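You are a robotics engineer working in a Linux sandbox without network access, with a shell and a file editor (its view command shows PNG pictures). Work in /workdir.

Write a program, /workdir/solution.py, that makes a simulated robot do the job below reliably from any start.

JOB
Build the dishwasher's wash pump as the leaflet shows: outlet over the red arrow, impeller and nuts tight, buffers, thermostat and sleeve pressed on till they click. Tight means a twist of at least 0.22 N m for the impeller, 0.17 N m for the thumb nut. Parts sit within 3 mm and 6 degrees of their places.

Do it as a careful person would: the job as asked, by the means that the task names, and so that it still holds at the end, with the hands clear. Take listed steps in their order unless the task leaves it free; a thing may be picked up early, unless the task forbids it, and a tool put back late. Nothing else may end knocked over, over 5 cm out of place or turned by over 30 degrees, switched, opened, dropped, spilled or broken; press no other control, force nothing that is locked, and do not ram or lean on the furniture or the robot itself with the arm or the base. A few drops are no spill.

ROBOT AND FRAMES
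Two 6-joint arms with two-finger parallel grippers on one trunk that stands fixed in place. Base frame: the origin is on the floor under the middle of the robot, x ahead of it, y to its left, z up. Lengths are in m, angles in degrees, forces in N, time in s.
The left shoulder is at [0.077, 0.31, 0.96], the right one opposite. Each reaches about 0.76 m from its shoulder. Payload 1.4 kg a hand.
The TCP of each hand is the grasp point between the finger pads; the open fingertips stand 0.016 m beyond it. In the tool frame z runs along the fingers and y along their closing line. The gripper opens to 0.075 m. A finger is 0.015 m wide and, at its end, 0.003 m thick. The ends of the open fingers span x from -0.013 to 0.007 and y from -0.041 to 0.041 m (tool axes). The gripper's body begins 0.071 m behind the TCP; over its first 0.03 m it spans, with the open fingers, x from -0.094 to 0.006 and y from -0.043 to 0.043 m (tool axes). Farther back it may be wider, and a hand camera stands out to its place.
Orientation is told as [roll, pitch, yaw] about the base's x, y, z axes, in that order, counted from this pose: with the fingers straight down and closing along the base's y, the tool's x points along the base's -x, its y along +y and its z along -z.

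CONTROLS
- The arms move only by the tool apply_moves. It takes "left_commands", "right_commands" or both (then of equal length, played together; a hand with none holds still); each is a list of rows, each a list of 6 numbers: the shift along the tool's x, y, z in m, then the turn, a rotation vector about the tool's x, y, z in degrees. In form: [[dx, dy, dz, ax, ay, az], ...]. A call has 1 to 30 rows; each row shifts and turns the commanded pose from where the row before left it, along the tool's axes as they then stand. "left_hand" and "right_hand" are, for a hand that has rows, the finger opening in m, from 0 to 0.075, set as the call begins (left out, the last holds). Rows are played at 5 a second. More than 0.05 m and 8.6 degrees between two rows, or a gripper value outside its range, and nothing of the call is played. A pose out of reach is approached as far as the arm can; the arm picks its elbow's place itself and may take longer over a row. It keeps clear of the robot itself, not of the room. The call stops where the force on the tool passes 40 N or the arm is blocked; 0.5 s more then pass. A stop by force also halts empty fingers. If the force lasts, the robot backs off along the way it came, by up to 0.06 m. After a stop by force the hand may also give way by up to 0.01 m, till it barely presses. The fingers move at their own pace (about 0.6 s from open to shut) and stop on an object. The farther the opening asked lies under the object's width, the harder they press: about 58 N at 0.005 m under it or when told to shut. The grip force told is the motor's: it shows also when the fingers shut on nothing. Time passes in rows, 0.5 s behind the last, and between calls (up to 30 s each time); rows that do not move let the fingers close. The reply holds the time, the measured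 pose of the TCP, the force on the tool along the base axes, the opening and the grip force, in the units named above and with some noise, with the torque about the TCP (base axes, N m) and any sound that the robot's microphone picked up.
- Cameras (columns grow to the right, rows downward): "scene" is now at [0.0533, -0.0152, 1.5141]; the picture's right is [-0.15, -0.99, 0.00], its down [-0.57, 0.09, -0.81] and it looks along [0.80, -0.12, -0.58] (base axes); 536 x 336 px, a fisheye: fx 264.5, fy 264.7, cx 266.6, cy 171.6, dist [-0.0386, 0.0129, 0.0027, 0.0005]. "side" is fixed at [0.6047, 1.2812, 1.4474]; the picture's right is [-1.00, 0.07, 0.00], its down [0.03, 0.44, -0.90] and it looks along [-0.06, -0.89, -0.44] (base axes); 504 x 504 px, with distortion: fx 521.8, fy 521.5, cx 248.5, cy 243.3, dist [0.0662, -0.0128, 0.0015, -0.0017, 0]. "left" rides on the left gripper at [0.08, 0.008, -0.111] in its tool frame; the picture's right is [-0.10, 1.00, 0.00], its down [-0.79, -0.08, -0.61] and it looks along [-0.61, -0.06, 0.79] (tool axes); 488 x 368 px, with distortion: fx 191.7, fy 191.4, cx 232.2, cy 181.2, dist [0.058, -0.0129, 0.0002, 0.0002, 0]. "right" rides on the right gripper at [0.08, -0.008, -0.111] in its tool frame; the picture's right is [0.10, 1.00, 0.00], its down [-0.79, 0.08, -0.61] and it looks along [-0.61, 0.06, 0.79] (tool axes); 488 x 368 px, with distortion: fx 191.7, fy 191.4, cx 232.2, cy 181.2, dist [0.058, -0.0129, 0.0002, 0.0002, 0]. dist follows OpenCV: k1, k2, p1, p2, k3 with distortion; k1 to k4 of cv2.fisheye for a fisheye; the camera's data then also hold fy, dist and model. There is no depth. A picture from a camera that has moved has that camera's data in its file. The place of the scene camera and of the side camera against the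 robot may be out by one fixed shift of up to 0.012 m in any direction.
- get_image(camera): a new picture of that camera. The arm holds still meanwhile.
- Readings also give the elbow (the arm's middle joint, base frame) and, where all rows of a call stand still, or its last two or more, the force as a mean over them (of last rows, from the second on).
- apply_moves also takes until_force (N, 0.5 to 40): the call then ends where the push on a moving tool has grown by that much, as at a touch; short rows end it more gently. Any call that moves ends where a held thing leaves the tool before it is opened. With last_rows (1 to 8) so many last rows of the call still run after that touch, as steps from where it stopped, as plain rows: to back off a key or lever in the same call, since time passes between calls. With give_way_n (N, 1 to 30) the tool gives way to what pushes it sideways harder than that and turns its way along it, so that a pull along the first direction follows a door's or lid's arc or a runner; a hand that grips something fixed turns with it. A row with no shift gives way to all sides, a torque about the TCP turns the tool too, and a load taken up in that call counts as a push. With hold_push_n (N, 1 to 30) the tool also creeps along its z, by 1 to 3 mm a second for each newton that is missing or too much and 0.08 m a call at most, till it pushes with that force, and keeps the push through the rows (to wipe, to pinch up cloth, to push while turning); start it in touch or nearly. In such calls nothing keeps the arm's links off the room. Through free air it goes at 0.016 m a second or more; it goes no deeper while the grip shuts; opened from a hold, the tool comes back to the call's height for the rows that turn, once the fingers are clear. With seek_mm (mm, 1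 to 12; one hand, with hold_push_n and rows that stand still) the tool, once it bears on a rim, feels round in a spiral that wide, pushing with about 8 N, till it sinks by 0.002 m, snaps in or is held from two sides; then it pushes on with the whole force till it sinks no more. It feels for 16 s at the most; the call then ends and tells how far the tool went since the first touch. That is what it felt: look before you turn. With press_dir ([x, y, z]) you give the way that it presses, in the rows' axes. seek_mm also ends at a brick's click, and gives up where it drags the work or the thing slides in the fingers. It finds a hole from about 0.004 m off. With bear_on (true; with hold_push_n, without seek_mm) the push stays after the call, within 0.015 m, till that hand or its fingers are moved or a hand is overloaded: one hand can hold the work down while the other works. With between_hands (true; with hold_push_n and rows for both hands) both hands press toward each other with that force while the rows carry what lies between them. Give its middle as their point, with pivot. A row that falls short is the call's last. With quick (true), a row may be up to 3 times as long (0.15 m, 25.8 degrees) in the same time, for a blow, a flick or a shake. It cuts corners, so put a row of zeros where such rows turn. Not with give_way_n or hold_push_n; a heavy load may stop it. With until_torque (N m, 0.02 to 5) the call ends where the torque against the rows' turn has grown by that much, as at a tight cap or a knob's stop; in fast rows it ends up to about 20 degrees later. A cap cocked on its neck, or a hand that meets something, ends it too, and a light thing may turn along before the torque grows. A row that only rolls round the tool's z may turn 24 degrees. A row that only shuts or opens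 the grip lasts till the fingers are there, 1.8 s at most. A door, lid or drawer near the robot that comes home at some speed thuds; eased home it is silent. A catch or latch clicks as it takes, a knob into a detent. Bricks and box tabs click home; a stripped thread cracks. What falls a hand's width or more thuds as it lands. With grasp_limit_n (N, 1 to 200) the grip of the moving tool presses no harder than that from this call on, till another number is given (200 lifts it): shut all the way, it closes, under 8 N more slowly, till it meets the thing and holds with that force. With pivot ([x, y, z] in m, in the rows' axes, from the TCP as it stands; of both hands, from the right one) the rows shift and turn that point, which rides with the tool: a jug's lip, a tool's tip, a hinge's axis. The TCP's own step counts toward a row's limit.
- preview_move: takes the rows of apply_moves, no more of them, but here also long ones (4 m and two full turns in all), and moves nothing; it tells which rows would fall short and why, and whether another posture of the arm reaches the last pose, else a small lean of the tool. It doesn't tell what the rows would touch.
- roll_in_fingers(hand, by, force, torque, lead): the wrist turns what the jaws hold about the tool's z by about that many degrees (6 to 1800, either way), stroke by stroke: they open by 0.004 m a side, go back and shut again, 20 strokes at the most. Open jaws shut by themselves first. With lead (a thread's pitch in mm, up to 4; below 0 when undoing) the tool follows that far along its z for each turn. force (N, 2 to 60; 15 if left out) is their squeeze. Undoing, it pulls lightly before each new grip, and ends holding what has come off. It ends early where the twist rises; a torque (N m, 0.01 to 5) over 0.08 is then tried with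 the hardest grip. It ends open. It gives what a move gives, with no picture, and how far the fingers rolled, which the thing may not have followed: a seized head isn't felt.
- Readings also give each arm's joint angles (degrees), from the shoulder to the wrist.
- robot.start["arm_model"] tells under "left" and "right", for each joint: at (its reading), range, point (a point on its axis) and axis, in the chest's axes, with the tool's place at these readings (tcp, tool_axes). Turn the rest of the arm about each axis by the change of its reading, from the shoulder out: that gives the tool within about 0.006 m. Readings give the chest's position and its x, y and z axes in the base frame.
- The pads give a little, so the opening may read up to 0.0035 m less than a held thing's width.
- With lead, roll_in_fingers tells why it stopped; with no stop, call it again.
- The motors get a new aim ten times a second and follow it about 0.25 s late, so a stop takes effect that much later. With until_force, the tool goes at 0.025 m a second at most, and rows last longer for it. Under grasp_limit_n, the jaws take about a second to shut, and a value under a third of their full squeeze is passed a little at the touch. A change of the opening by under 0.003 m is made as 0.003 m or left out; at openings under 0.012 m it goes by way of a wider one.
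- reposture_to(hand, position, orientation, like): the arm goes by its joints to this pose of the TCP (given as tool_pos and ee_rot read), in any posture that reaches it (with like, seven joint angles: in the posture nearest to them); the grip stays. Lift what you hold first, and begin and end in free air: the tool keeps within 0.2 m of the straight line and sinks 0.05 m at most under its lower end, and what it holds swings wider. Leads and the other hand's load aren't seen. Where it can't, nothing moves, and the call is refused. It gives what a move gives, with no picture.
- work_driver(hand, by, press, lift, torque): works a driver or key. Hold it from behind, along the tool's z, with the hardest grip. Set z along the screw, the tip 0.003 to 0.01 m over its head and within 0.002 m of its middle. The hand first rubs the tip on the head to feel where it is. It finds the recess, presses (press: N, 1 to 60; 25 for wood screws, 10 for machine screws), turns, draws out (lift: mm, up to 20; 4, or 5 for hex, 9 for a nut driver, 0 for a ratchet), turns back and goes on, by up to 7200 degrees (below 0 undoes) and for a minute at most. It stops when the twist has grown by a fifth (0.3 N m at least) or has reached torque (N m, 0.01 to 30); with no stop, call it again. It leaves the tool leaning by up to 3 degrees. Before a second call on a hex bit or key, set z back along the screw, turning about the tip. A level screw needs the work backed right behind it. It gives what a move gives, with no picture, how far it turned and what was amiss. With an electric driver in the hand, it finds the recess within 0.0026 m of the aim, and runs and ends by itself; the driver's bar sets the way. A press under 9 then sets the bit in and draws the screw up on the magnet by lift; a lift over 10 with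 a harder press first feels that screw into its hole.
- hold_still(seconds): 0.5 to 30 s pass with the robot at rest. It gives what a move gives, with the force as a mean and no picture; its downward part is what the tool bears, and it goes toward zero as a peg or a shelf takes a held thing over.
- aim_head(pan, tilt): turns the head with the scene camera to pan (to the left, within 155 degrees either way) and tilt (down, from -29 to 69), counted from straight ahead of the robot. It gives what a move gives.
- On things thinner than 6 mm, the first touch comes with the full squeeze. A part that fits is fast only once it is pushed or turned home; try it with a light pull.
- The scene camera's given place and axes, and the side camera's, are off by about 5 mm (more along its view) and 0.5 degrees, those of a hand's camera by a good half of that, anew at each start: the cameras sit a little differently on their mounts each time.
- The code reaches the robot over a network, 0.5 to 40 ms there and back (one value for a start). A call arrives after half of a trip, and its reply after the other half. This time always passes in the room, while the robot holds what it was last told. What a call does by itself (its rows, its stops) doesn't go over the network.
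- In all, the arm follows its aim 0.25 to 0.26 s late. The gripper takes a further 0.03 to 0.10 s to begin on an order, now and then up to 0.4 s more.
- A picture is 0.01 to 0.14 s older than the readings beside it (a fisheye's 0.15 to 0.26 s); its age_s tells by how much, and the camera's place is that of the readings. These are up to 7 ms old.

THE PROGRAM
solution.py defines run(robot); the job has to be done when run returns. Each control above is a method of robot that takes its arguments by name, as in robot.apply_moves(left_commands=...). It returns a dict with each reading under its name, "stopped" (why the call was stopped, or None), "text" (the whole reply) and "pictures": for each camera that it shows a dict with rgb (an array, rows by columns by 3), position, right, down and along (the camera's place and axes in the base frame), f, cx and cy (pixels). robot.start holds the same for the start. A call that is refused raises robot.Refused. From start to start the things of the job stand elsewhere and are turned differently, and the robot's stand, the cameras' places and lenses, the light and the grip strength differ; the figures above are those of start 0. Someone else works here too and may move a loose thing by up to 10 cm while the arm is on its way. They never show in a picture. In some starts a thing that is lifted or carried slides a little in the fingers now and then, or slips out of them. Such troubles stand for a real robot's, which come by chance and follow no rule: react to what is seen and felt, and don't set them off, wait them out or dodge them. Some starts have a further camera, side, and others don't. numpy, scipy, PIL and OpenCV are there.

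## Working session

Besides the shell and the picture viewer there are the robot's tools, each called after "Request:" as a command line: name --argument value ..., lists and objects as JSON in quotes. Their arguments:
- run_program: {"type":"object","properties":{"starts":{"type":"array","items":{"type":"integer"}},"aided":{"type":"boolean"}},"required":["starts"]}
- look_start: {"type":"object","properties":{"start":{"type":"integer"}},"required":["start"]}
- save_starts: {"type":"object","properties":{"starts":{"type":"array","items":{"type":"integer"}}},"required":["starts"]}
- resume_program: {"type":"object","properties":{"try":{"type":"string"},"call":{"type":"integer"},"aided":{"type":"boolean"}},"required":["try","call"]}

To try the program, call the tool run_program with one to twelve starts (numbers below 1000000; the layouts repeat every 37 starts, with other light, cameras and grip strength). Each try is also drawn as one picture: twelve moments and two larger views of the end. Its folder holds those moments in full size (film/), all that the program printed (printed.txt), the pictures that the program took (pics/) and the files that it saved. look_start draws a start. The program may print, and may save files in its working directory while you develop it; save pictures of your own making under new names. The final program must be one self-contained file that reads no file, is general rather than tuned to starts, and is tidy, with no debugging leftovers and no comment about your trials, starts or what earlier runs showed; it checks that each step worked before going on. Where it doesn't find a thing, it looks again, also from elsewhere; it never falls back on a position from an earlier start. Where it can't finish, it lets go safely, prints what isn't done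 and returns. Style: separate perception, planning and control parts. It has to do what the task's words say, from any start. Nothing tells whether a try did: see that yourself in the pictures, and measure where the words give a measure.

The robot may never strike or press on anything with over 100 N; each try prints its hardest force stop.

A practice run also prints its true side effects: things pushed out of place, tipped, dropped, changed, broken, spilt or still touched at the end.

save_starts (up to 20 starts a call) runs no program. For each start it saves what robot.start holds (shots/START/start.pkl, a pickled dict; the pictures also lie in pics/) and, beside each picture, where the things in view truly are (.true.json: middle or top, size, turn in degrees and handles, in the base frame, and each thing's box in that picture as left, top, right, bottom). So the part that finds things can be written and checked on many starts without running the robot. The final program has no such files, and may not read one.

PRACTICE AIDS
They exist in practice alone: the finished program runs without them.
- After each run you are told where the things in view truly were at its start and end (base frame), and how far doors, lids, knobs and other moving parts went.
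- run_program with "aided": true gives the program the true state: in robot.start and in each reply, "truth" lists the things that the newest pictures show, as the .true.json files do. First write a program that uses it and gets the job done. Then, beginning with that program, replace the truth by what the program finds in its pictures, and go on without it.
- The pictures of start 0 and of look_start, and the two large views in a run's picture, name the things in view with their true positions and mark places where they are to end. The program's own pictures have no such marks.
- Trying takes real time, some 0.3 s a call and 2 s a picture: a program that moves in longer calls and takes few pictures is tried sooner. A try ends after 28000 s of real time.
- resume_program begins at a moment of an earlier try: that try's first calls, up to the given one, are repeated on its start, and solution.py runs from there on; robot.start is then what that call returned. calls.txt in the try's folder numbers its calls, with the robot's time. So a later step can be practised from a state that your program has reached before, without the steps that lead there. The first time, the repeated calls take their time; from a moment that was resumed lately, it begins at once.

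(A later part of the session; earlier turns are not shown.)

View /workdir/runs/025_start21/pics/017_left.png

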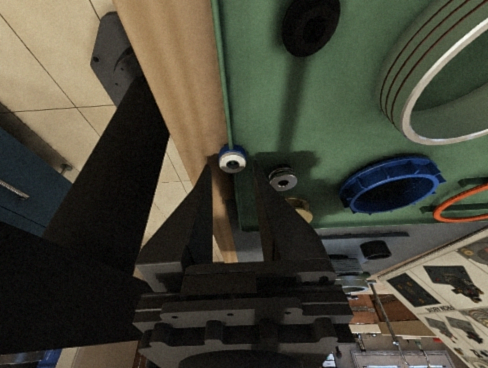

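View /workdir/runs/025_start5/pics/028_left.png

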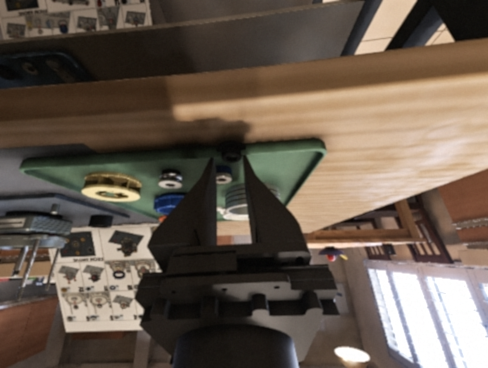

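```bash
cd /workdir; cat src/b_models.py | head -220; grep -n "def \|^class " src/f_plan.py src/h_moves.py src/g_control.py src/c_world.py src/e_find.py
```

```text
# =============================================================================================
# Models of the parts, the bench and the robot
# =============================================================================================

BEVEL = .2
# Edges that the cameras look for: T, t top outer and inner, B, b bottom, S side outline.
Tube = namedtuple('Tube', 'inner outer bottom top edges x y', defaults=('', 0., 0.))
# A line counts only from the side that `facing` points to, if that is given.
Line = namedtuple('Line', 'start end facing', defaults=(None,))


class Shape:
    """A rigid thing made of upright tubes and straight lines, standing on its own z = 0."""

    def __init__(self, tubes, lines=(), folds=0, limbs=(), ridges=()):
        self.tubes, self.lines = list(tubes), list(lines)
        self.ridges = list(ridges)  # lines that are in the way, but aren't looked for
        self.limbs = limbs  # further shapes, each with its pose in this one
        self.folds = folds  # looks alike this many times in a full turn; 0 if it is round
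        self.solids = np.array([t[:4] + t[5:] for t in self.tubes], float).reshape(-1, 6)
        self.cloud = self._surface_points()
        self.height = self.cloud[:, 2].max()
        self.radius = norm(self.cloud[:, :2]).max()
        self.middle = Z * self.height / 2

    def _surface_points(self, step=4.):
        points = []
        for t in self.tubes:
            angles = np.linspace(0, 2 * np.pi, int(2 * np.pi * t.outer / step) + 5, endpoint=False)
            levels = np.linspace(t.top, t.bottom, int((t.top - t.bottom) / (2 * step)) + 2)
            rings = [(t.outer, z) for z in levels]
            rings += [(r, t.top) for r in np.arange(t.inner, t.outer - 1, 2 * step)]
            points += [polar(r, angles, z) + (t.x, t.y, 0) for r, z in rings]
        for line in self.lines + self.ridges:
            count = int(norm(np.subtract(line.end, line.start)) / step) + 2
            points.append(np.linspace(line.start, line.end, count))
        return np.concatenate(points + [transform(at, limb.cloud) for at, limb in self.limbs])

    def edges(self, eye, step):
        """Points and tangents along the edges as seen from the eye, `step` radians apart."""
        points, tangents = [np.empty((0, 3))], [np.empty((0, 3))]

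        def add_line(start, end):
            start, along = np.array(start, float), np.subtract(end, start)
            sight = start + along / 2 - eye
            count = int(np.clip(norm(np.cross(along, sight)) / (sight @ sight) / step, 1, 60))
            points.append(start + np.outer((np.arange(count) + .5) / count, along))
            tangents.append(np.tile(along / norm(along), (count, 1)))

        for t in self.tubes:
            centre = np.array([t.x, t.y, 0.])
            for mark, radius, z in (('T', t.outer, t.top - BEVEL), ('t', t.inner, t.top - BEVEL),
                                    ('B', t.outer, t.bottom + BEVEL), ('b', t.inner, t.bottom + BEVEL)):
                if mark in t.edges:
                    count = np.clip(5.5 * radius / norm(centre + Z * z - eye) / step, 8, 120)
                    angles = np.linspace(0, 2 * np.pi, int(count), endpoint=False)
                    points.append(polar(radius, angles, z) + centre)
                    tangents.append(polar(1, angles + np.pi / 2))
            if 'S' in t.edges and norm((eye - centre)[:2]) > t.outer:
                spread = np.arccos(t.outer / norm((eye - centre)[:2]))
                for foot in polar(t.outer, bearing(eye - centre) + np.array([-spread, spread])):
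                    add_line(centre + foot + Z * t.bottom, centre + foot + Z * t.top)
        for line in self.lines:
            if line.facing is None or (eye - line.start) @ line.facing > 0:
                add_line(line.start, line.end)
        for at, limb in self.limbs:
            own_points, own_tangents = limb.edges(transform(np.linalg.inv(at), eye), step)
            points.append(transform(at, own_points))
            tangents.append(own_tangents @ at[:3, :3].T)
        return np.concatenate(points), np.concatenate(tangents)

    def on_outline(self, points, tangents, eye):
        """Which edge points have something else than this shape on one side, seen from the eye?"""
        rays = points - eye
        across = np.cross(rays, tangents)
        across *= 1.2 / (norm(across)[:, None] + 1e-9)
        return ~np.all([self.hides(eye + 2 * (rays + way * across), eye) for way in (1, -1)], axis=0)

    def hides(self, points, eye, skin=.35):
        """Which of the points does this shape hide from the eye?"""
        inner, outer, bottom, top, x, y = self.solids.T
        ray = eye - points
        rise = np.where(abs(ray[:, 2:]) < 1e-6, 1e-6, ray[:, 2:])
        low, high = (bottom + skin - points[:, 2:]) / rise, (top - skin - points[:, 2:]) / rise
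        enter, leave = np.maximum(np.minimum(low, high), 0), np.minimum(np.maximum(low, high), 1)
        dx, dy = points[:, :1] - x, points[:, 1:2] - y
        a = ray[:, :1] ** 2 + ray[:, 1:2] ** 2 + 1e-9
        b, c = dx * ray[:, :1] + dy * ray[:, 1:2], dx ** 2 + dy ** 2
        nearest, first, last = ((a * s + 2 * b) * s + c for s in
                                (np.minimum(np.maximum(-b / a, enter), leave), enter, leave))
        bore = np.where(inner > 0, (inner + skin) ** 2, -1)
        hidden = np.any((leave > enter) & (nearest < (outer - skin) ** 2)
                        & (np.maximum(first, last) > bore), axis=1)
        for at, limb in self.limbs:
            back = np.linalg.inv(at)
            hidden |= limb.hides(transform(back, points), transform(back, eye))
        return hidden

    def squashed(self, direction, ratio):
        return Shape([], limbs=[(pose(axes=np.eye(3) - (1 - ratio) * np.outer(direction, direction)), self)])


class Hull:
    """A convex piece of the robot."""

    def __init__(self, corners):
        self.corners = np.array(corners, float)
        planes = np.unique(ConvexHull(self.corners).equations.round(5), axis=0)
        self.normals, self.offsets = planes[:, :3], planes[:, 3]

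    def distance(self, points):
        return np.max(points @ self.normals.T + self.offsets, axis=1)

    def hides(self, points, eye, skin):
        start = points @ self.normals.T + self.offsets - skin
        end = self.normals @ eye + self.offsets - skin
        crossing = start / np.where(abs(start - end) < 1e-9, 1e-9, start - end)
        enter = np.max(np.where(start > 0, np.where(end < 0, crossing, 2), 0), axis=1)
        leave = np.min(np.where((start <= 0) & (end > 0), crossing, 1), axis=1)
        return enter < leave


def box(xs, ys, zs):
    return Hull(list(itertools.product(xs, ys, zs)))


def slab_outline(half, bottom, top, corner):
    """The outline of a flat rectangular thing: the foot of near sides, the top of far ones."""
    lines = []
    for outward, along in ((X, Y), (-X, Y), (Y, X), (-Y, X)):
        middle, reach = outward * (*half, 0), along * (*half, 0) - along * corner
        lines += [Line(middle - reach + Z * z, middle + reach + Z * z, outward * way)
                  for z, way in ((bottom, 1), (top, -1))]
    return lines


TABLE_HEIGHT = 740.
TRAY_FLOOR, TRAY_RIM = 4., 10.7
TRAYS = {'left tray': (-6.5, 290.5, 0), 'right tray': (-6.5, -291., 0)}  # in the bench's frame
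TRAY_HALF = (157.5, 129.)
TRAY_OUTLINE = slab_outline(TRAY_HALF, 0, TRAY_RIM, 12)
TRAY_RIDGES = [line for inset in (0, 2, 4)
               for line in slab_outline(np.subtract(TRAY_HALF, inset), TRAY_RIM - 3, TRAY_RIM + .5, 0)]
HOLDER = (-45.5, 31.)  # the thermostat's stand on the right tray
TABLE_FRONT, TABLE_SIDE = -205., 570.
LEAFLET_FOOT, LEAFLET_SIDE, LEAFLET_TOP = 165., 340., 280.

STUDS = [tuple(p[:2]) for p in polar(56., np.array([0, 120, 240]) * DEG)]
PINS = [(-52., -85.7), (-52., 85.7)]
CUP, SOCKET = (40.2, 81.9), (-34., 0.)
ARROW = [(46.5, -56.7, 8.3), (53.3, -91.8, 8.3), (26.5, -68.3, 8.3)]
BASE_HALF, BASE_TOP = (80., 110.), 8.3
OUTLET = pose(Z * 29, rotation(Z * -60.5 * DEG) @ rotation(Y * 90 * DEG))

SHAPES = {
    'left tray': Shape([Tube(0, 20, TRAY_FLOOR, 12, '', 94.5, -72.5)], TRAY_OUTLINE, 1, ridges=TRAY_RIDGES),
    'right tray': Shape([Tube(4, 7, TRAY_FLOOR, 14, '', *HOLDER)], TRAY_OUTLINE, 1, ridges=TRAY_RIDGES),
    'motor': Shape(
        [Tube(38.2, 45, 48, 62, 'TtS'), Tube(0, 43, 8, 51), Tube(0, 4, 51, 102.7, 'TS'),
         Tube(15.6, 17, BASE_TOP, 29.1, 'TtBS', *CUP)]
        + [Tube(0, 3.9, BASE_TOP, 20.6, 'TBS', *pin) for pin in PINS]
        + [Tube(0, 9.5, 47.6, 51.7, 'T', *stud) for stud in STUDS]
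        + [Tube(0, 2.47, 51.7, 128.1, 'TS', *stud) for stud in STUDS],
        slab_outline(BASE_HALF, 0, BASE_TOP, 4)
        + [Line(ARROW[k - 1], ARROW[k]) for k in range(3)], folds=1),
    'buffer': Shape([Tube(4.2, 11, 0, 1, 'Bb'), Tube(4.2, 11.7, 1, 5.5, 'TBS'), Tube(0, 11, 5.5, 12.7),
                     Tube(0, 11.2, 12.7, 16.5, 'TS'), Tube(0, 10, 16.5, 19.6, 'TS')]),
    'capacitor': Shape([Tube(0, 14, 0, 51.8, 'TBS'), Tube(0, 14, 31.8, 44, 'TB'),
                        Tube(0, 11.9, 51, 51.9, 'T'), Tube(0, 5, 52, 60)]),
    'slinger': Shape([Tube(4.5, 12, 0, 3, 'TBb'), Tube(4.5, 7.5, 3, 9, 'TtS')]),
    'seal plate': Shape(
        [Tube(5.1, 46.1, 0, 4.6, 'TtB'), Tube(37, 40, 4.5, 13.1, 'TtB'), Tube(38, 39, 13.1, 14),
         Tube(11, 14.9, 4.5, 10.2, 'Tt')]
        + [Tube(3.2, 9.55, 0, 4.45, 'TtB', *stud) for stud in STUDS], folds=3),
    'seal seat': Shape([Tube(4.9, 10.5, 0, 8.2, 'TBbS'), Tube(4.9, 10.2, 8.2, 12.2, 'TtS')]),
    'spring seal': Shape([Tube(4.5, 11.5, 10.8, 14.2, 'TtBS'), Tube(4.5, 9.7, 0, 4, 'BbS'),
                          Tube(4.5, 10.2, 4, 10.8), Tube(4.5, 11.2, 5, 9.8)]),
    'impeller': Shape([Tube(4.3, 26, 0, 4.2, 'TB'), Tube(15, 26, 13.9, 17.2, 'TtB'),
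                       Tube(15, 22, 4.2, 13.9)]),
    'gasket': Shape([Tube(40.3, 45.5, 1.8, 2.2, 'Tt'), Tube(41.2, 44.7, 0, 4)]),
    'heater tube': Shape([Tube(32, 36, 0, 27.8, 'TtBS')]),
    'guide ring': Shape([Tube(28, 30.9, 0, 5.4, 'B'), Tube(28, 36, 5.4, 8.4, 'TB'),
                         Tube(28, 31.05, 8.4, 20.2, 'Tt')]),
    'housing': Shape(
        [Tube(0, 45.7, 0, 43.3, 'BS'), Tube(0, 46.05, 43.3, 47, 'T'), Tube(12.05, 14.5, 47, 74, 'TtBS'),
         Tube(4.95, 6.9, 47, 61.1, 'tBS', *SOCKET)]
        + [Tube(3.4, 9.4, 40, 47.7, 'TtB', *stud) for stud in STUDS],
        folds=1, limbs=[(OUTLET, Shape([Tube(0, 13.1, 46, 76.8, 'TS')]))]),
    'nut': Shape([Tube(3.1, 12, 5, 14, 'TtBS'), Tube(3.1, 6.9, 0, 5, 'BbS')]),
    'sleeve': Shape([Tube(15.7, 23, 0, 3.5, 'TBb'), Tube(15.7, 18.9, 3.5, 39.6, 'TtS')]),
    'thermostat': Shape([Tube(0, 3.95, 0, 9, 'BS'), Tube(0, 7, 9, 25.6, 'TBS'), Tube(0, 4.5, 25.6, 27)]),
    'clamp ring': Shape([Tube(20, 22, 0, 11.9, 'TtBS')]),
}

# A ring of points on a part with its colour, and by how much (log) its brightness may vary.
Patch = namedtuple('Patch', 'radius height colour gloss', defaults=(.3,))
WHITE, GREY, BLACK, STEEL = (215, 203, 188), (112, 106, 106), (28, 26, 23), (138, 127, 113)
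BRASS, CREAM, BLUE, NAVY = (150, 105, 36), (225, 205, 148), (45, 90, 155), (55, 76, 120)
PAINT = {
    'buffer': [Patch(5, 19.5, GREY)],
    'capacitor': [Patch(12.8, 52, WHITE), Patch(9, 52, (60, 55, 55), .45)],
    'slinger': [Patch(9.3, 3, BLACK, .4)],
    'seal plate': [Patch(25, 4.5, WHITE)],
    'seal seat': [Patch(7.2, 12, (238, 228, 218), .2)],
    'spring seal': [Patch(8, 14, STEEL, .35)],
    'impeller': [Patch(20, 17, CREAM)],
    'gasket': [Patch(43, 3, (165, 85, 55), .4)],
    'heater tube': [Patch(34, 28, (190, 182, 172), .35)],
    'guide ring': [Patch(29.5, 20, NAVY, .35)],
    'housing': [Patch(22, 47, (66, 62, 60))],
    'nut': [Patch(8, 14, BRASS, .5)],
    'sleeve': [Patch(15.8, 24, BLACK, .4)],
    'thermostat': [Patch(2.5, 17, (160, 52, 46), .4), Patch(.8, 4, (160, 120, 50), .6)],
    'clamp ring': [Patch(21, 12, (130, 128, 118), .5)],
}
# The tilts (degrees) at which a part that has fallen may come to rest, with the colours that show then.
TIPPED = {
    'buffer': {90: [Patch(11.3, 10, GREY, .4)], 180: [Patch(7.5, 0, GREY, .4)]},
    'capacitor': {90: [Patch(14, 18, WHITE), Patch(14, 38, BLUE, .4)]},
    'slinger': {180: [Patch(8.3, 0, BLACK, .4)]},
src/f_plan.py:44:def is_endwise(grip):
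src/f_plan.py:49:def hold_for(name, there, grip):
src/f_plan.py:55:def opening_for(hold, room=6.):
src/f_plan.py:59:def hover_for(name):
src/f_plan.py:63:def grip_on(name, heading, lean, aside=0.):
src/f_plan.py:69:def grips_on(name, there):
src/f_plan.py:84:def righting_grips(name, there):
src/f_plan.py:94:def rescue_grips(name, there):
src/f_plan.py:108:def releases(name, grip, opening, tilts):
src/f_plan.py:126:def stations(length):
src/f_plan.py:137:def rows_between(a, b):
src/f_plan.py:142:def arm_balls(side, q, opening):
src/f_plan.py:155:def gap_between(balls, others):
src/f_plan.py:159:def body_gap(side, q):
src/f_plan.py:166:def pushing_aim(side, q, push):
src/f_plan.py:171:class Obstacles:
src/f_plan.py:174:    def __init__(self, world, ignore=(), floor=0.):
src/f_plan.py:180:    def gap(self, tool, pieces, load=NO_POINTS, fingertips=0.):
src/f_plan.py:197:    def closing_gap(self, tool, hold):
src/f_plan.py:203:def cloud_gap(points, tool, pieces):
src/f_plan.py:208:class Planner:
src/f_plan.py:211:    def __init__(self, world):
src/f_plan.py:215:    def body(self, side):
src/f_plan.py:222:    def margin(self, side, tools):
src/f_plan.py:233:    def tool_score(self, side, tool, opening, obstacles, rise, push=0.):
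src/f_plan.py:247:    def strain(self, side, tool):
src/f_plan.py:253:    def picking(self, side, name, grip, there, obstacles):
src/f_plan.py:266:    def still_free(self, side, thing, grip):
src/f_plan.py:274:    def picks(self, name, there, grips, obstacles, sides=SIGN):
src/f_plan.py:283:    def placing(self, side, name, grip, seat, obstacles):
src/f_plan.py:307:    def transfer(self, thing, there, seat, sides=SIGN):
src/f_plan.py:316:    def drawing(self, place, turn):
src/f_plan.py:328:    def touch(self, thing, spots, opening, push):
src/f_plan.py:340:    def twist_range(self, side, thing, tool_at):
src/f_plan.py:349:    def free_places(self, thing, towards):
src/f_plan.py:367:    def detour(self, thing, seat):
src/f_plan.py:384:    def setting_down(self, side, grip, opening, release, spots, obstacles):
src/f_plan.py:398:    def places_near_arm(self, side, thing, count):
src/f_plan.py:401:    def righting(self, thing):
src/f_plan.py:419:    def rescue(self, thing):
src/f_plan.py:431:    def clearing(self, thing):
src/f_plan.py:435:        def gap(other):
src/f_plan.py:448:    def straight(self, side, start, goal, pace=1.):
src/f_plan.py:456:    def swing(self, side, start, goal):
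src/f_plan.py:462:    def arms_gap(self, side, q):
src/f_plan.py:467:    def keep_apart(self, paths):
src/f_plan.py:475:    def above(self, side, tool, level):
src/f_plan.py:484:    def route(self, side, goal):
src/f_plan.py:514:    def aimed(self, side, target, distance, heading, lean, ahead=14 * DEG, aside=0., roll=0.):
src/f_plan.py:520:    def viewpoint(self, side, target, distance, turn=0., least_lean=0.):
src/f_plan.py:530:    def lookout(self, side, thing, tools, elsewhere=False):
src/f_plan.py:562:    def in_sight(self, side, thing):
src/f_plan.py:572:    def share_shown(shape, there, camera, grippers):
src/h_moves.py:13:class Mover:
src/h_moves.py:16:    def __init__(self, robot):
src/h_moves.py:20:    def tool(self, side):
src/h_moves.py:23:    def held(self, side):
src/h_moves.py:26:    def look(self, side, *wanted, seek=False):
src/h_moves.py:34:    def watch(self, thing, *others):
src/h_moves.py:40:    def slide(self, side, tool, pace=1., free=True, opening=None):
src/h_moves.py:44:    def lift(self, side, height, pace=1.):
src/h_moves.py:53:    def travel(self, side, tool, opening=None):
src/h_moves.py:60:    def go(self, side, tool, opening=None):
src/h_moves.py:67:    def go_both(self, tools, opening=None):
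src/h_moves.py:76:    def parking(side):
src/h_moves.py:79:    def park(self, side):
src/h_moves.py:90:    def creep(self, side, point, twist, radius=0., free=True):
src/h_moves.py:111:    def push(self, side, tool, force, point):
src/h_moves.py:119:    def find_bench(self):
src/h_moves.py:131:    def head_views(self):
src/h_moves.py:135:    def find_motor(self):
src/h_moves.py:148:    def survey(self, enough):
src/h_moves.py:163:    def inspect(self, side, thing, distance=230., turn=0.):
src/h_moves.py:172:    def search(self, thing, site, seat):
src/h_moves.py:188:    def examine(self, thing):
src/g_control.py:11:class Arm:
src/g_control.py:14:    def __init__(self, side, reply):
src/g_control.py:20:    def expected_trail(self, sense):
src/g_control.py:23:    def aims_along(self, path):
src/g_control.py:34:    def learn_trail(self, sense):
src/g_control.py:40:    def astray(self):
src/g_control.py:44:    def lead(self):
src/g_control.py:48:    def rows_to(self, aims, quick):
src/g_control.py:63:class Rig:
src/g_control.py:66:    def __init__(self, robot, world):
src/g_control.py:72:    def take(self, reply):
src/g_control.py:82:    def play(self, aims, **options):
src/g_control.py:102:    def glide(self, paths, free=True, opening=None, **options):
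src/g_control.py:117:    def settle_aim(self, side):
src/g_control.py:127:    def ease(self, side):
src/g_control.py:136:    def grip(self, side, opening, squeeze=None):
src/g_control.py:147:    def force(self, side):
src/g_control.py:151:    def twist(self, side):
src/g_control.py:155:    def picture(self, name):
src/g_control.py:162:    def head_picture(self, pan, tilt):
src/c_world.py:5:def spread(across, up, tilt, turn):
src/c_world.py:13:class Node:
src/c_world.py:16:    def __init__(self, world, name, parent, local, deviation, shape=None):
src/c_world.py:25:    def locate(self, state, known):
src/c_world.py:35:    def corrected(self, state):
src/c_world.py:39:    def unspin(self, like):
src/c_world.py:45:class Hand:
src/c_world.py:50:    def __init__(self, world, side, trunk):
src/c_world.py:63:    def bend(self, state, q):
src/c_world.py:68:    def base(self, state, known):
src/c_world.py:72:    def locate(self, state, known):
src/c_world.py:86:class World:
src/c_world.py:89:    def __init__(self, start):
src/c_world.py:103:    def reserve(self, deviation, mean=0.):
src/c_world.py:111:    def pose(self, node):
src/c_world.py:114:    def place(self, node):
src/c_world.py:117:    def relative(self, node, base):
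src/c_world.py:120:    def doubt(self, node, base):
src/c_world.py:126:    def family(self, node):
src/c_world.py:131:    def found(self):
src/c_world.py:134:    def lay(self, thing, there, deviation):
src/c_world.py:138:    def lose(self, thing):
src/c_world.py:142:    def disbelieve(self, thing):
src/c_world.py:148:    def snapshot(self):
src/c_world.py:152:    def restore(self, snapshot):
src/c_world.py:157:    def correct(self, state, covariance):
src/c_world.py:164:    def put(self, node, parent, local, deviation):
src/c_world.py:171:    def loosen(self, node, deviation, spin=0., shift=(0, 0, 0)):
src/c_world.py:177:    def attach(self, node, parent):
src/c_world.py:188:    def measure(self, rows, misses, deviation):
src/c_world.py:194:    def constrain(self, node, base, goal, axes, deviation):
src/c_world.py:201:    def joints_moved(self, side, q, sense, opening):
src/c_world.py:212:    def arm_frame(self, side):
src/c_world.py:215:    def joints_for(self, side, tool, near=None):
src/c_world.py:222:    def tool_at(self, side, q):
src/c_world.py:225:    def add(self, name):
src/c_world.py:230:    def tray_margin(self, points):
src/c_world.py:236:    def motor_margin(self, points):
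src/c_world.py:240:    def support_height(self, points):
src/c_world.py:244:    def set_over(self, thing, there, place):
src/e_find.py:1:def find_bench(world, view, cell=6.):
src/e_find.py:28:def least_merit(thing):
src/e_find.py:33:class Finder(Fitter):
src/e_find.py:38:    def pixels_of(self, points):
src/e_find.py:41:    def colour_match(self, thing):
src/e_find.py:58:    def share_in_view(self, thing):
src/e_find.py:66:    def merit(self, thing):
src/e_find.py:71:    def best_fit(self, thing, guesses, deviation):
src/e_find.py:81:    def vacant(self, places, radius, fallen):
src/e_find.py:97:    def free_spots(self, fallen, cell=2.5):
src/e_find.py:110:    def likely_spots(self, name, rest, spots, count):
src/e_find.py:138:    def likely_turns(self, thing, poses):
src/e_find.py:150:    def on_rim(self, thing, place):
src/e_find.py:154:    def candidates(self, thing, spots):
src/e_find.py:169:    def find(self, things):
src/e_find.py:187:    def outlet_score(self, housing):
src/e_find.py:197:    def check_turn(self, thing, closely=True):
src/e_find.py:219:    def find_motor(self):
src/e_find.py:233:    def find_on_seat(self, thing, seat):
src/e_find.py:243:    def ways_to_lie(self, thing, present, deviation):
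src/e_find.py:257:    def weigh_rests(self, thing, rivals):
src/e_find.py:272:    def refit(self, thing, merit):
src/e_find.py:290:    def update(self, wanted=()):
```

```bash
cd /workdir; cat src/f_plan.py
```

```text
# =============================================================================================
# Planning: grips, viewpoints and routes that the arms can reach without touching anything
# =============================================================================================

PINCH = np.array([2., 0, 16.5])  # the point between the fingertips that is set on a part's axis
TOE = np.array([5.5, 0, 16.5])  # the fingertips' lowest corner when the hand leans forward
# How a part is held: its width, the fingertips' height on it, the squeeze (N), the room that
# each finger leaves on the way down, how far to the side of the part's axis the fingers close,
# and, for rubber that has to stay round, how little they close into it.
Hold = namedtuple('Hold', 'width tip squeeze room aside nip', defaults=(6., 0., 0.))
HOLDS = {
    'motor': Hold(7.7, 62, 50), 'buffer': Hold(22, 7, 40), 'capacitor': Hold(28, 34, 30),
    'slinger': Hold(15, 3.3, 10, 3.5, nip=2.2), 'seal plate': Hold(29.6, 5.3, 45),
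    'seal seat': Hold(20.6, 7, 35), 'spring seal': Hold(23, 4, 40), 'impeller': Hold(52, 4, 34),
    'gasket': Hold(4.5, -.8, 20, aside=43), 'heater tube': Hold(72, 17, 30),
    'guide ring': Hold(72, 5, 20), 'housing': Hold(29, 55, 50), 'nut': Hold(24, 5, 60),
    'sleeve': Hold(5.5, 31, 20, 5, aside=16.2), 'thermostat': Hold(14, 19, 55),
    'clamp ring': Hold(44, 2.5, 8),
}
# How a tipped part is held; its `tip` is the place on its axis that the pads are set on.
TIPPED_HOLDS = {
    'buffer': Hold(22.6, 10, 30), 'capacitor': Hold(28, 28, 30), 'slinger': Hold(24, 1.5, 10, 4, nip=3),
    'seal seat': Hold(20.6, 6, 30), 'spring seal': Hold(23, 9, 35), 'impeller': Hold(52, 8.5, 34),
    'nut': Hold(24, 9.5, 40), 'sleeve': Hold(37.8, 20, 10, nip=6),
}
PAD = np.array([-.5, 0, 13.])  # the point of the pads about which a tipped part is righted
RIGHTING_LEANS = np.array([-34, -27, -18, 0, 20, 30, 38, 45]) * DEG
LEANS = np.array([15, 8, 22, 29, 36, 42]) * DEG
HEADINGS = np.arange(0, 360, 15) * DEG
LEAST_GAP, LEAST_MARGIN, TRAVEL_GAP, ARM_GAP = 2., 4., 14., 15.
HOVER = 45.  # height from which a hand comes straight down on its work
DRAG = 70.  # the longest way that the motor is drawn without a look at it
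ROW_SHIFT, ROW_TURN = 46., 8.2 * DEG
NO_POINTS = np.empty((0, 3))

# Where a part is to go: its pose on a base; the heights over that pose at which it is threaded
# onto or into something, and at which it is clear of everything; how far the hand must be free
# to turn it; the height at which it is let go because the fingers find no room below; and how
# hard it is pushed (N).
Seat = namedtuple('Seat', 'base local gate clear twist drop push', defaults=(0., 0., 0., 0., 0.))
Plan = namedtuple('Plan', 'score side grip seat')


def is_endwise(grip):
    """Do the fingers close along the part's axis?"""
    return abs(grip[2, 1]) > .7


def hold_for(name, there, grip):
    if is_endwise(grip):
        return Hold(SHAPES[name].height, 0, 15)
    return TIPPED_HOLDS[name] if name in TIPPED_HOLDS and is_tipped(there) else HOLDS[name]


def opening_for(hold, room=6.):
    return min(hold.width + 2 * min(room, hold.room), FULL_OPENING)


def hover_for(name):
    return max(HOVER, SHAPES[name].height + 15 - HOLDS[name].tip)


def grip_on(name, heading, lean, aside=0.):
    """A tool pose in the frame of an upright part."""
    tips = pose(Z * (HOLDS[name].tip + 4.5 * abs(np.sin(lean))), hand_axes(heading, lean))
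    return tips @ pose(Y * aside - PINCH)


def grips_on(name, there):
    """Tool poses in the frame of a part that rests at this pose. Grips under one key differ
    only by a turn that leaves the part looking the same."""
    hold, folds = HOLDS[name], SHAPES[name].folds
    if is_lying(there):
        middle = pose(transform(there, Z * hold.tip) - 5.2 * Z)
        for way, lean in itertools.product((1, -1), range(-30, 45, 10)):
            tips = middle @ pose(axes=hand_axes(bearing(way * there[:3, 2]), lean * DEG))
            yield (way, lean), inverse(there) @ raised(tips, 5 * abs(np.sin(lean * DEG))) @ pose(-PINCH)
        return
    for heading, lean, aside in itertools.product(HEADINGS, LEANS, {hold.aside, -hold.aside}):
        kind = round(heading / DEG) % (360 // folds) if folds else 0
        yield (kind, lean, aside), grip_on(name, heading, lean, aside)


def righting_grips(name, there):
    """Tool poses in the frame of a tipped part whose fingers close across its axis, at their
    lowest and a little higher. Grips under one key differ only by a turn about the axis."""
    middle = transform(there, Z * TIPPED_HOLDS[name].tip)
    headings = [bearing(way * there[:3, 2]) for way in (1, -1)] if is_lying(there) else HEADINGS
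    for heading, lean, higher in itertools.product(headings, RIGHTING_LEANS, (0, 2.5)):
        tool = pose(middle + Z * higher, hand_axes(heading, lean)) @ pose(-PAD)
        yield (heading * is_lying(there), lean, higher), inverse(there) @ tool


def rescue_grips(name, there):
    """Tool poses in the frame of a hemmed-in part that are good only for moving it elsewhere:
    higher than usual, leaning backward, or by the two ends of one that lies on its side."""
    for lean, higher in itertools.product(np.arange(-28, 43, 14) * DEG, (0, 2, 4)):
        if is_lying(there):
            middle = transform(there, SHAPES[name].middle) + Z * (higher - 5.2 + 5 * abs(np.sin(lean)))
            for way, beside in itertools.product((90 * DEG, -90 * DEG), (-3, 0, 3)):
                tips = pose(middle, hand_axes(bearing(there[:, 2]) + way, lean)) @ pose(X * beside)
                yield (way, lean, higher), inverse(there) @ tips @ pose(-PINCH)
        elif not is_tipped(there) and (SHAPES[name].radius < 30 or not higher):
            for heading in HEADINGS:
                yield (lean, higher), raised(grip_on(name, heading, lean, HOLDS[name].aside), higher)


def releases(name, grip, opening, tilts):
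    """The ways to let go of a held part so that it comes to rest at one of these tilts, the
    gentlest first: how rough each is, and the part's pose then over a spot at the origin."""
    corners = np.concatenate([transform(inverse(shift), hull.corners) for hull, shift in gripper_pieces(opening)])
    ways, shape = [], SHAPES[name]
    doubt = (28 if np.diff(rest_tilts(name)).max(initial=0) > 100 * DEG else 10) * DEG
    for lean in np.arange(-78, 67, 3) * DEG:
        tool = pose(axes=hand_axes(0, lean))
        there = tool @ inverse(grip)
        rests = {rest_tilt(name, tilt_of(there) + leeway) for leeway in (-doubt, doubt)}
        if len(rests) == 1 and min(rests) in tilts:
            foot = transform(there, shape.cloud)[:, 2].min()
            floor = min(foot, np.min(transform(tool, corners)[:, 2] - np.where(corners[:, 2] > 5, .5, 5)))
            shift = transform(there, shape.middle) * (1, 1, 0) + Z * floor
            ways.append((abs(tilt_of(there) - min(rests)) / (5 * DEG) + (foot - floor) / 3, pose(-shift) @ there))
    return sorted(ways, key=lambda way: way[0])


def stations(length):
    """Shares of a way that is `length` rows long, with short steps at both ends."""
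    result, left = [], length
    for stride in itertools.chain((.12, .45), itertools.repeat(.9)):
        if result and left < .03:
            break
        result.insert(0, left)
        left -= stride
    return np.array([result[0] / 3] * bool(result[0] > .45) + result) / length


def rows_between(a, b):
    gap = difference(b, a)
    return max(norm(gap[:3]) / ROW_SHIFT, norm(gap[3:]) / ROW_TURN, 1e-6)


def arm_balls(side, q, opening):
    """Balls (x, y, z, radius) that enclose an arm."""
    tool, places, axes = chain(side, q)
    links = np.r_[np.linspace(places[1], places[2], 5), np.linspace(places[2], places[3], 7),
                  places[4] + np.outer([0, 76], axes[4])]
    hand = np.array([(-44, 0, -120, 42), (88, 0, -117, 30), (40, 0, -120, 24)] + [
        (x, way * y, z, r) for way in (1, -1) for x, y, z, r in (
            (-18, 30, -68, 34), (-68, 30, -64, 36), (-18, opening / 2 + 4, -28, 26),
            (-3, opening / 2, 4, 14))])
    radii = np.repeat([44., 52., 42.], [5, 7, 2])
    return np.r_[np.c_[links, radii], np.c_[transform(tool, hand[:, :3]), hand[:, 3]]]


def gap_between(balls, others):
    return np.min(norm(balls[:, None, :3] - others[:, :3]) - balls[:, 3:] - others[:, 3])


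def body_gap(side, q):
    """How far a forearm and its hand stay clear of the robot's trunk and deck."""
    balls = arm_balls(side, q, 50)[8:]
    nearest = np.clip(balls[:, :3], DECK.corners.min(axis=0), DECK.corners.max(axis=0))
    return min(gap_between(balls, TRUNK) + 8, np.min(norm(balls[:, :3] - nearest) - balls[:, 3]) - 2)


def pushing_aim(side, q, push):
    """The aim of an arm that pushes down with so many newtons; it, too, must be a free pose."""
    return q + lead_for(side, q, -Z * push, PINCH)


class Obstacles:
    """The things on the bench as a cloud of points, with the table and the leaflet."""

    def __init__(self, world, ignore=(), floor=0.):
        self.world, self.floor = world, floor  # floor: a layer over the table that is kept out of
        self.points = np.concatenate([NO_POINTS] + [
            transform(world.pose(thing), thing.shape.cloud) for thing in world.found()
            if thing not in ignore and not isinstance(thing.parent, Hand)])

    def gap(self, tool, pieces, load=NO_POINTS, fingertips=0.):
        """The least distance to anything from hulls and a load's points that ride with the tool.
        The fingertips may come nearer to the table by the given length."""
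        world, load = self.world, transform(tool, load)
        corners = np.concatenate([transform(tool @ inverse(shift), hull.corners)
                                  for hull, shift in pieces] + [load])
        above = corners[:, 2] - world.support_height(corners) - self.floor
        above[norm(transform(inverse(tool), corners)[:, ::2] - PINCH[::2]) < 12] += fingertips
        x, y, z = transform(inverse(world.pose(world.bench)), corners).T
        leaflet = np.max([LEAFLET_FOOT + .15 * z - x, abs(y) - LEAFLET_SIDE, z - LEAFLET_TOP], axis=0)
        near = self.points[np.all((self.points > corners.min(axis=0) - 30)
                                  & (self.points < corners.max(axis=0) + 30), axis=1)]
        gap = min(above.min(), leaflet.min(), 30, cloud_gap(near, tool, pieces))
        if len(load) and len(near):
            gap = min(gap, cKDTree(near).query(load, distance_upper_bound=30)[0].min() - 2)
        return gap

    def closing_gap(self, tool, hold):
        """The least distance of the fingers from anything else while they close on a part."""
        return min(self.gap(raised(tool, 2), gripper_pieces(opening_for(hold, room)), fingertips=8.5)
                   for room in (0, 3, 6))


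def cloud_gap(points, tool, pieces):
    local = transform(inverse(tool), points)
    return min(hull.distance(transform(shift, local)).min(initial=99) for hull, shift in pieces)


class Planner:
    """Chooses how to do each move; it moves nothing."""

    def __init__(self, world):
        self.world, self.arm_gap = world, ARM_GAP
        self.failures = []  # tool poses in which a grip has not worked

    def body(self, side):
        """The hulls of a hand as it is now, and the points of what it holds."""
        hand = self.world.hands[side]
        load = [transform(thing.local, thing.shape.cloud[::3])
                for thing in self.world.things if thing.parent is hand]
        return gripper_pieces(hand.opening), np.concatenate([NO_POINTS] + load)

    def margin(self, side, tools):
        """How far the poses lie within the arm's reach and clear of the robot's body."""
        least = np.inf
        for tool in tools:
            q, margin = self.world.joints_for(side, tool)
            least = min(least, margin)
            if least < LEAST_MARGIN:
                break
            least = min(least, body_gap(side, q))
        return least

    def tool_score(self, side, tool, opening, obstacles, rise, push=0.):
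        """How good a pose is to work and push in and to rise from; None if it can't be taken."""
        margin = self.margin(side, [tool, raised(tool, rise)])
        if push and margin >= LEAST_MARGIN:
            margin = min(margin, body_gap(side, pushing_aim(side, self.world.joints_for(side, tool)[0], push)) + 4)
        if margin < LEAST_MARGIN:
            return None
        pieces = gripper_pieces(opening)
        room = min(obstacles.gap(raised(tool, 2.5), pieces, fingertips=8),
                   obstacles.gap(raised(tool, 20), pieces))
        if room < LEAST_GAP:
            return None
        return 3 * np.log(min(room, 10)) + 1.5 * np.log(min(margin, 25))

    def strain(self, side, tool):
        """How far an arm is from its middle posture, and from the lean and the short reach at
        which it is stiffest."""
        return (.8 * abs(self.world.joints_for(side, tool)[0][4:]).sum() + 5 * abs(tilt_of(-tool) - LEANS[0])
                + (norm((tool[:3, 3] - shoulder(side))[:2]) / 330) ** 2)

    def picking(self, side, name, grip, there, obstacles):
        """How good a grip is for taking up a part that rests at this pose; None if it won't do."""
        tool, hold = there @ grip, hold_for(name, there, grip)
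        score = self.tool_score(side, tool, opening_for(hold), obstacles, hover_for(name))
        if score is None or obstacles.closing_gap(tool, hold) < 1:
            return None
        points, pieces = transform(there, SHAPES[name].cloud), gripper_pieces(opening_for(hold))
        if min(cloud_gap(points, raised(tool, z), pieces) for z in (0, 8, 16)) < (2 if name == 'motor' else -1.5):
            return None
        failed = sum(norm((tool - other)[:3, 3]) < 25 and abs(tool[:3, 1] @ other[:3, 1]) > .94
                     for other in self.failures)
        return score - self.strain(side, tool) - 6 * failed

    def still_free(self, side, thing, grip):
        """Does a planned grip still do, now that it is better known where the thing rests?"""
        world, there = self.world, self.world.pose(thing)
        if self.margin(side, [there @ grip]) < 0:
            return False
        return thing.parent is not world.bench or Obstacles(world, world.family(thing)).closing_gap(
            there @ grip, hold_for(thing.name, there, grip)) > .2

    def picks(self, name, there, grips, obstacles, sides=SIGN):
        """For each hand the best of each kind of grip, as plans without a seat."""
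        best = {}
        for (kind, grip), side in itertools.product(grips, sides):
            score = self.picking(side, name, grip, there, obstacles)
            if score is not None and ((side, kind) not in best or score > best[side, kind].score):
                best[side, kind] = Plan(score, side, grip, None)
        return list(best.values())

    def placing(self, side, name, grip, seat, obstacles):
        """The best of a seat's equivalent turns for a part held with this grip, and its score."""
< truncated lines 285-340 >
...lf, side, thing, tool_at):
        """The angles between which a hand can turn a part on its seat, with a half turn at most."""
        obstacles, ends = Obstacles(self.world, [thing]), [0., 0.]
        for _, (k, step) in itertools.product(range(17), enumerate((-10 * DEG, 10 * DEG))):
            if ends[1] - ends[0] < 175 * DEG and self.tool_score(
                    side, tool_at(ends[k] + step, 0), opening_for(HOLDS[thing.name], 5), obstacles, 8) is not None:
                ends[k] += step
        return ends

    def free_places(self, thing, towards):
        """Clear, level places on the bench for a part, those nearest to a point first."""
        world = self.world
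        grid = np.stack(np.meshgrid(np.arange(TABLE_FRONT, LEAFLET_FOOT, 10.),
                                    np.arange(-450, 451, 10.), 0), -1).reshape(-1, 3)
        grid = grid[grid[:, 0] > TABLE_FRONT + thing.shape.radius + 12]
        spots, radius = transform(world.pose(world.bench), grid), max(thing.shape.radius, thing.shape.height / 2)
        spots[:, 2] = world.support_height(spots)
        others = Obstacles(world, [thing] + world.trays).points[:, :2]
        room = cKDTree(others).query(spots[:, :2])[0] - radius
        free = (room > 12) & (world.motor_margin(spots) < -radius - 12) & (abs(world.tray_margin(spots)) > radius + 14)
        spots, cost = spots[free], (norm((spots - towards)[:, :2]) - 3 * np.minimum(room, 40))[free]
        while len(spots):
            best = spots[cost.argmin()]
            yield best
            apart = norm(spots - best) > 45
            spots, cost = spots[apart], cost[apart]

    def detour(self, thing, seat):
        """A move to a free place from which the part can go on to its seat, or None."""
        world, there = self.world, self.world.pose(thing)
        ways = resting_ways(thing.name)
        rests = ways[0][::3] if is_lying(there) else ways[-1][:1]
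        for towards in ((330, 0, 0), (380, 260, 0), (380, -260, 0)):
            for spot in itertools.islice(self.free_places(thing, towards), 4):
                for rest in rests:
                    local = inverse(world.pose(world.bench)) @ pose(spot) @ rest
                    if is_lying(there):
                        spin = np.arctan2(there[2, 1], there[2, 0]) - np.arctan2(local[2, 1], local[2, 0])
                        local = local @ turned(-Z * spin)
                    plan = self.transfer(thing, there, Seat(world.bench, local))
                    if plan and self.transfer(thing, world.pose(world.bench) @ plan.seat.local, seat):
                        return plan
        return None

    def setting_down(self, side, grip, opening, release, spots, obstacles):
        """The best seat on the bench for a part that is let go in this way, and its score. A part
        that stays on its side is best laid across the arm, where it is easy to take up again."""
        world, best = self.world, (None, None)
        for (rank, spot), heading in itertools.product(enumerate(spots), HEADINGS):
            there = pose(spot) @ turned(Z * heading) @ release
            score = self.tool_score(side, there @ grip, opening, obstacles, HOVER)
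            if score is not None:
                along = abs(there[:3, 2] @ polar(1, bearing(spot - shoulder(side))))
                score -= self.strain(side, there @ grip) + .3 * rank + 4 * along * is_lying(there)
                if best[0] is None or score > best[0]:
                    best = score, Seat(world.bench, inverse(world.pose(world.bench)) @ there)
        return best

    def places_near_arm(self, side, thing, count):
        return list(itertools.islice(self.free_places(thing, (390, 270 * SIGN[side], 0)), count))

    def righting(self, thing):
        """The best way to set a tipped part down nearer to upright or, failing that, at a place
        where that is easier; None if it can't be taken up at all."""
        there, obstacles = self.world.pose(thing), Obstacles(self.world, [thing])
        picks = self.picks(thing.name, there, righting_grips(thing.name, there), obstacles)
        spots = {side: self.places_near_arm(side, thing, 5) for side in SIGN}
        tilts, now = rest_tilts(thing.name), rest_tilt(thing.name, tilt_of(there))
        opening = opening_for(TIPPED_HOLDS[thing.name])
        for goals, roughest in ((tilts[tilts < now], 8 if is_lying(there) else 40), ([now], 8)):
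            ways = [(pick.score / 2 - roughness, pick, release) for pick in picks
                    for roughness, release in releases(thing.name, pick.grip, opening, goals)[:3]
                    if roughness < roughest]
            for score, pick, release in sorted(ways, key=lambda way: -way[0])[:24]:
                seat = self.setting_down(pick.side, pick.grip, opening, release, spots[pick.side], obstacles)[1]
                if seat:
                    return pick._replace(score=score, seat=seat)
        return None

    def rescue(self, thing):
        """The best way to move a part that no usual grip takes to a free place, or None."""
        name, there, obstacles = thing.name, self.world.pose(thing), Obstacles(self.world, [thing])
        release = grounded(name, pose(-transform(there, thing.shape.middle)) @ there)
        picks = self.picks(name, there, rescue_grips(name, there), obstacles)
        for pick in sorted(picks, key=lambda pick: (there @ pick.grip)[2, 3] / 2 - pick.score)[:6]:
            seat = self.setting_down(pick.side, pick.grip, opening_for(hold_for(name, there, pick.grip)), release,
                                     self.places_near_arm(pick.side, thing, 5), obstacles)[1]
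            if seat:
                return pick._replace(seat=seat)
        return None

    def clearing(self, thing):
        """A loose part that lies close to this one, and a plan that moves it away; or None."""
        world = self.world

        def gap(other):
            return norm((world.place(other) - world.place(thing))[:2]) - other.shape.radius - thing.shape.radius

        for other in sorted((part for part in world.parts if part is not thing and part.parent is world.bench
                             and not is_tipped(part.local) and gap(part) < 25), key=gap):
            for spot in itertools.islice(self.free_places(other, world.place(other)), 8):
                if norm(spot - world.place(thing)) > other.shape.radius + thing.shape.radius + 45:
                    seat = Seat(world.bench, inverse(world.pose(world.bench)) @ pose(spot))
                    plan = self.transfer(other, world.pose(other), seat)
                    if plan:
                        return other, plan
        return None

    def straight(self, side, start, goal, pace=1.):
        """Joint path along a straight line between two true tool poses."""
        solved = [self.world.joints_for(side, between(start, goal, share))
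                  for share in stations(rows_between(start, goal) / pace)]
        if min(margin for _, margin in solved) < min(-6, self.world.joints_for(side, start)[1] - 2):
            raise Crowded('a pose is out of reach')
        return [q for q, _ in solved]

    def swing(self, side, start, goal):
        """Joint path on which all joints turn in step."""
        tools = [forward(side, q) for q in np.linspace(start, goal, 7)]
        length = 6 * max(rows_between(a, b) for a, b in zip(tools, tools[1:]))
        return [start + share * (goal - start) for share in stations(length)]

    def arms_gap(self, side, q):
        other = self.world.hands[OTHER[side]]
        return gap_between(arm_balls(side, q, self.world.hands[side].opening),
                           arm_balls(other.side, other.q, other.opening))

    def keep_apart(self, paths):
        """Do the arms stay clear of each other when they follow their paths together?"""
        if len(paths) < 2:
            return True
        balls = [[arm_balls(side, q, FULL_OPENING) for q in path] for side, path in paths.items()]
        return all(gap_between(*(own[min(k, len(own) - 1)] for own in balls)) > self.arm_gap
                   for k in range(max(map(len, balls))))

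    def above(self, side, tool, level):
        """The pose at a higher level over a tool pose, drawn in or out as the arm's reach asks."""
        inward = polar(1, bearing(shoulder(side) - tool[:3, 3]))
        lifted = raised(tool, max(level - tool[2, 3], 0))
        for shift in (0, 10, -10, 20, -20, 35, -35, 50, -50) if level > tool[2, 3] + HOVER else (0,):
            if self.world.joints_for(side, pose(inward * shift) @ lifted)[1] > -4 * (not shift):
                return pose(inward * shift) @ lifted
        return None

    def route(self, side, goal):
        """Joint path up, across and down to a tool pose, as low as is safe; None if none is."""
        world, hand = self.world, self.world.hands[side]
        unseen = max((part.shape.height for part in world.parts if part.parent is None), default=0)
        start, body, obstacles = world.pose(hand), self.body(side), Obstacles(world, floor=unseen)
        apart = min(self.arm_gap, self.arms_gap(side, hand.q) - 1)
        off_body = min(0, body_gap(side, hand.q) - 1)
        roomiest, ends = (LEAST_GAP + 2, None), [start, goal]
        for level in min(start[2, 3], goal[2, 3]) + np.r_[0:301:25]:
            higher = [self.above(side, end, level) for end in (start, goal)]
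            ends = [old if new is None else new for old, new in zip(ends, higher)]
            first, last = (world.joints_for(side, end)[0] for end in ends)
            across, room = np.linspace(first, last, int(2 * rows_between(*ends)) + 2), np.inf
            for q in across[np.argsort(np.arange(len(across)) * .618 % 1)][::-1]:
                room = min(room, obstacles.gap(world.tool_at(side, q), *body))
                if room <= roomiest[0]:
                    break
            else:
                try:
                    up = self.straight(side, start, ends[0]) if ends[0][2, 3] > start[2, 3] else []
                    down = self.straight(side, ends[1], goal) if ends[1][2, 3] > goal[2, 3] else []
                except Crowded:
                    continue
                path = up + self.swing(side, first, last) + down
                if all(self.arms_gap(side, q) > apart and body_gap(side, q) > off_body for q in path):
                    roomiest = room, path
                    if room > TRAVEL_GAP:
                        break
        return roomiest[1]

    def aimed(self, side, target, distance, heading, lean, ahead=14 * DEG, aside=0., roll=0.):
        """The tool pose in which the hand's camera has the target at the given angles from z."""
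        axes = hand_axes(heading, lean) @ rotation(Z * roll)
        sight = axes @ rotation(X * aside) @ rotation(-Y * ahead) @ Z
        return pose(target - distance * sight - axes @ self.world.cameras[side].local[:3, 3], axes)

    def viewpoint(self, side, target, distance, turn=0., least_lean=0.):
        """A pose from which a hand's camera looks at the target as steeply as it can."""
        obstacles, body = Obstacles(self.world), self.body(side)
        heading = .6 * bearing(target - shoulder(side)) + turn
        for farther, lean in itertools.product((0, 50, 100), np.arange(least_lean, 62 * DEG, 5 * DEG)):
            tool = self.aimed(side, target, distance + farther, heading, lean)
            if self.margin(side, [tool]) > 8 and obstacles.gap(tool, *body) > 25:
                return tool
        return None

    def lookout(self, side, thing, tools, elsewhere=False):
        """A pose from which one hand watches what the other holds, if asked not from where it is.
        `tools` are the poses that the other hand takes in its work, the most delicate one first."""
        world, worker = self.world, self.world.hands[OTHER[side]]
        joints = [world.joints_for(worker.side, tool)[0] for tool in tools]
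        balls = np.concatenate([arm_balls(worker.side, q, worker.opening + 10) for q in joints])
        there = tools[0] @ inverse(world.pose(worker)) @ world.pose(thing)
        target = there[:3, 3]
        own_sight = target - transform(tools[0], world.cameras[worker.side].local[:3, 3])
        radial, now = bearing(target - shoulder(side)), world.pose(world.hands[side])
        choices = [(now, 1.15)] + [
            (self.aimed(side, target, distance, radial + turn * DEG, lean * DEG, 8 * DEG,
                        aside * DEG, roll * DEG), 1.)
            for distance, turn, lean, (aside, roll) in itertools.product(
                (175, 210, 250, 310), range(-75, 76, 25), (25, 42, 58),
                ((0, 0), (30, 0), (-30, 0), (0, 60), (0, -60)))]
        ranked, sight_now = [], target - world.place(world.cameras[side])
        for tool, bonus in choices:
            q, margin = world.joints_for(side, tool)
            if margin > 6 and gap_between(arm_balls(side, q, FULL_OPENING), np.r_[balls, TRUNK[:1]]) > self.arm_gap + 8:
                sight = target - transform(tool, world.cameras[side].local[:3, 3])
                if not elsewhere or sine_between(sight, sight_now) > .35:
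                    ranked.append((bonus * sine_between(sight, own_sight) * 200 / norm(sight), tool))
        obstacles, pieces, best = Obstacles(world), gripper_pieces(FULL_OPENING), (.15, None)
        for score, tool in sorted(ranked, key=lambda r: -r[0]):
            if score > best[0] and self.margin(side, [tool]) > 6 and obstacles.gap(tool, pieces) > 20:
                camera = tool @ world.cameras[side].local
                shown = self.share_shown(thing.shape, there, camera, [
                    (tools[0], gripper_pieces(worker.opening)), (tool, gripper_pieces(FULL_OPENING, False))])
                best = max(best, (score * shown, tool), key=lambda r: r[0])
        return best[1]

    def in_sight(self, side, thing):
        """Would a hand's camera show a thing well from where it is?"""
        world = self.world
        camera = world.pose(world.cameras[side])
        grippers = [(world.pose(hand), gripper_pieces(hand.opening, hand.side != side))
                    for hand in world.hands.values()]
        return (norm(world.place(thing) - camera[:3, 3]) < 370
                and self.share_shown(thing.shape, world.pose(thing), camera, grippers) > .15)

    @staticmethod
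    def share_shown(shape, there, camera, grippers):
        """How much of a part's edges a camera would see past the grippers."""
        eye = transform(inverse(there), camera[:3, 3])
        points = shape.edges(eye, .02)[0]
        points = transform(there, points[~shape.hides(points, eye)])
        seen = transform(inverse(camera), points)
        shown = np.all(abs(seen[:, :2]) < seen[:, 2:] * (1.05, .82), axis=1)
        for tool, pieces in grippers:
            for hull, shift in pieces:
                local = shift @ inverse(tool)
                shown &= ~hull.hides(transform(local, points), transform(local, camera[:3, 3]), .8)
        return shown.mean()
```

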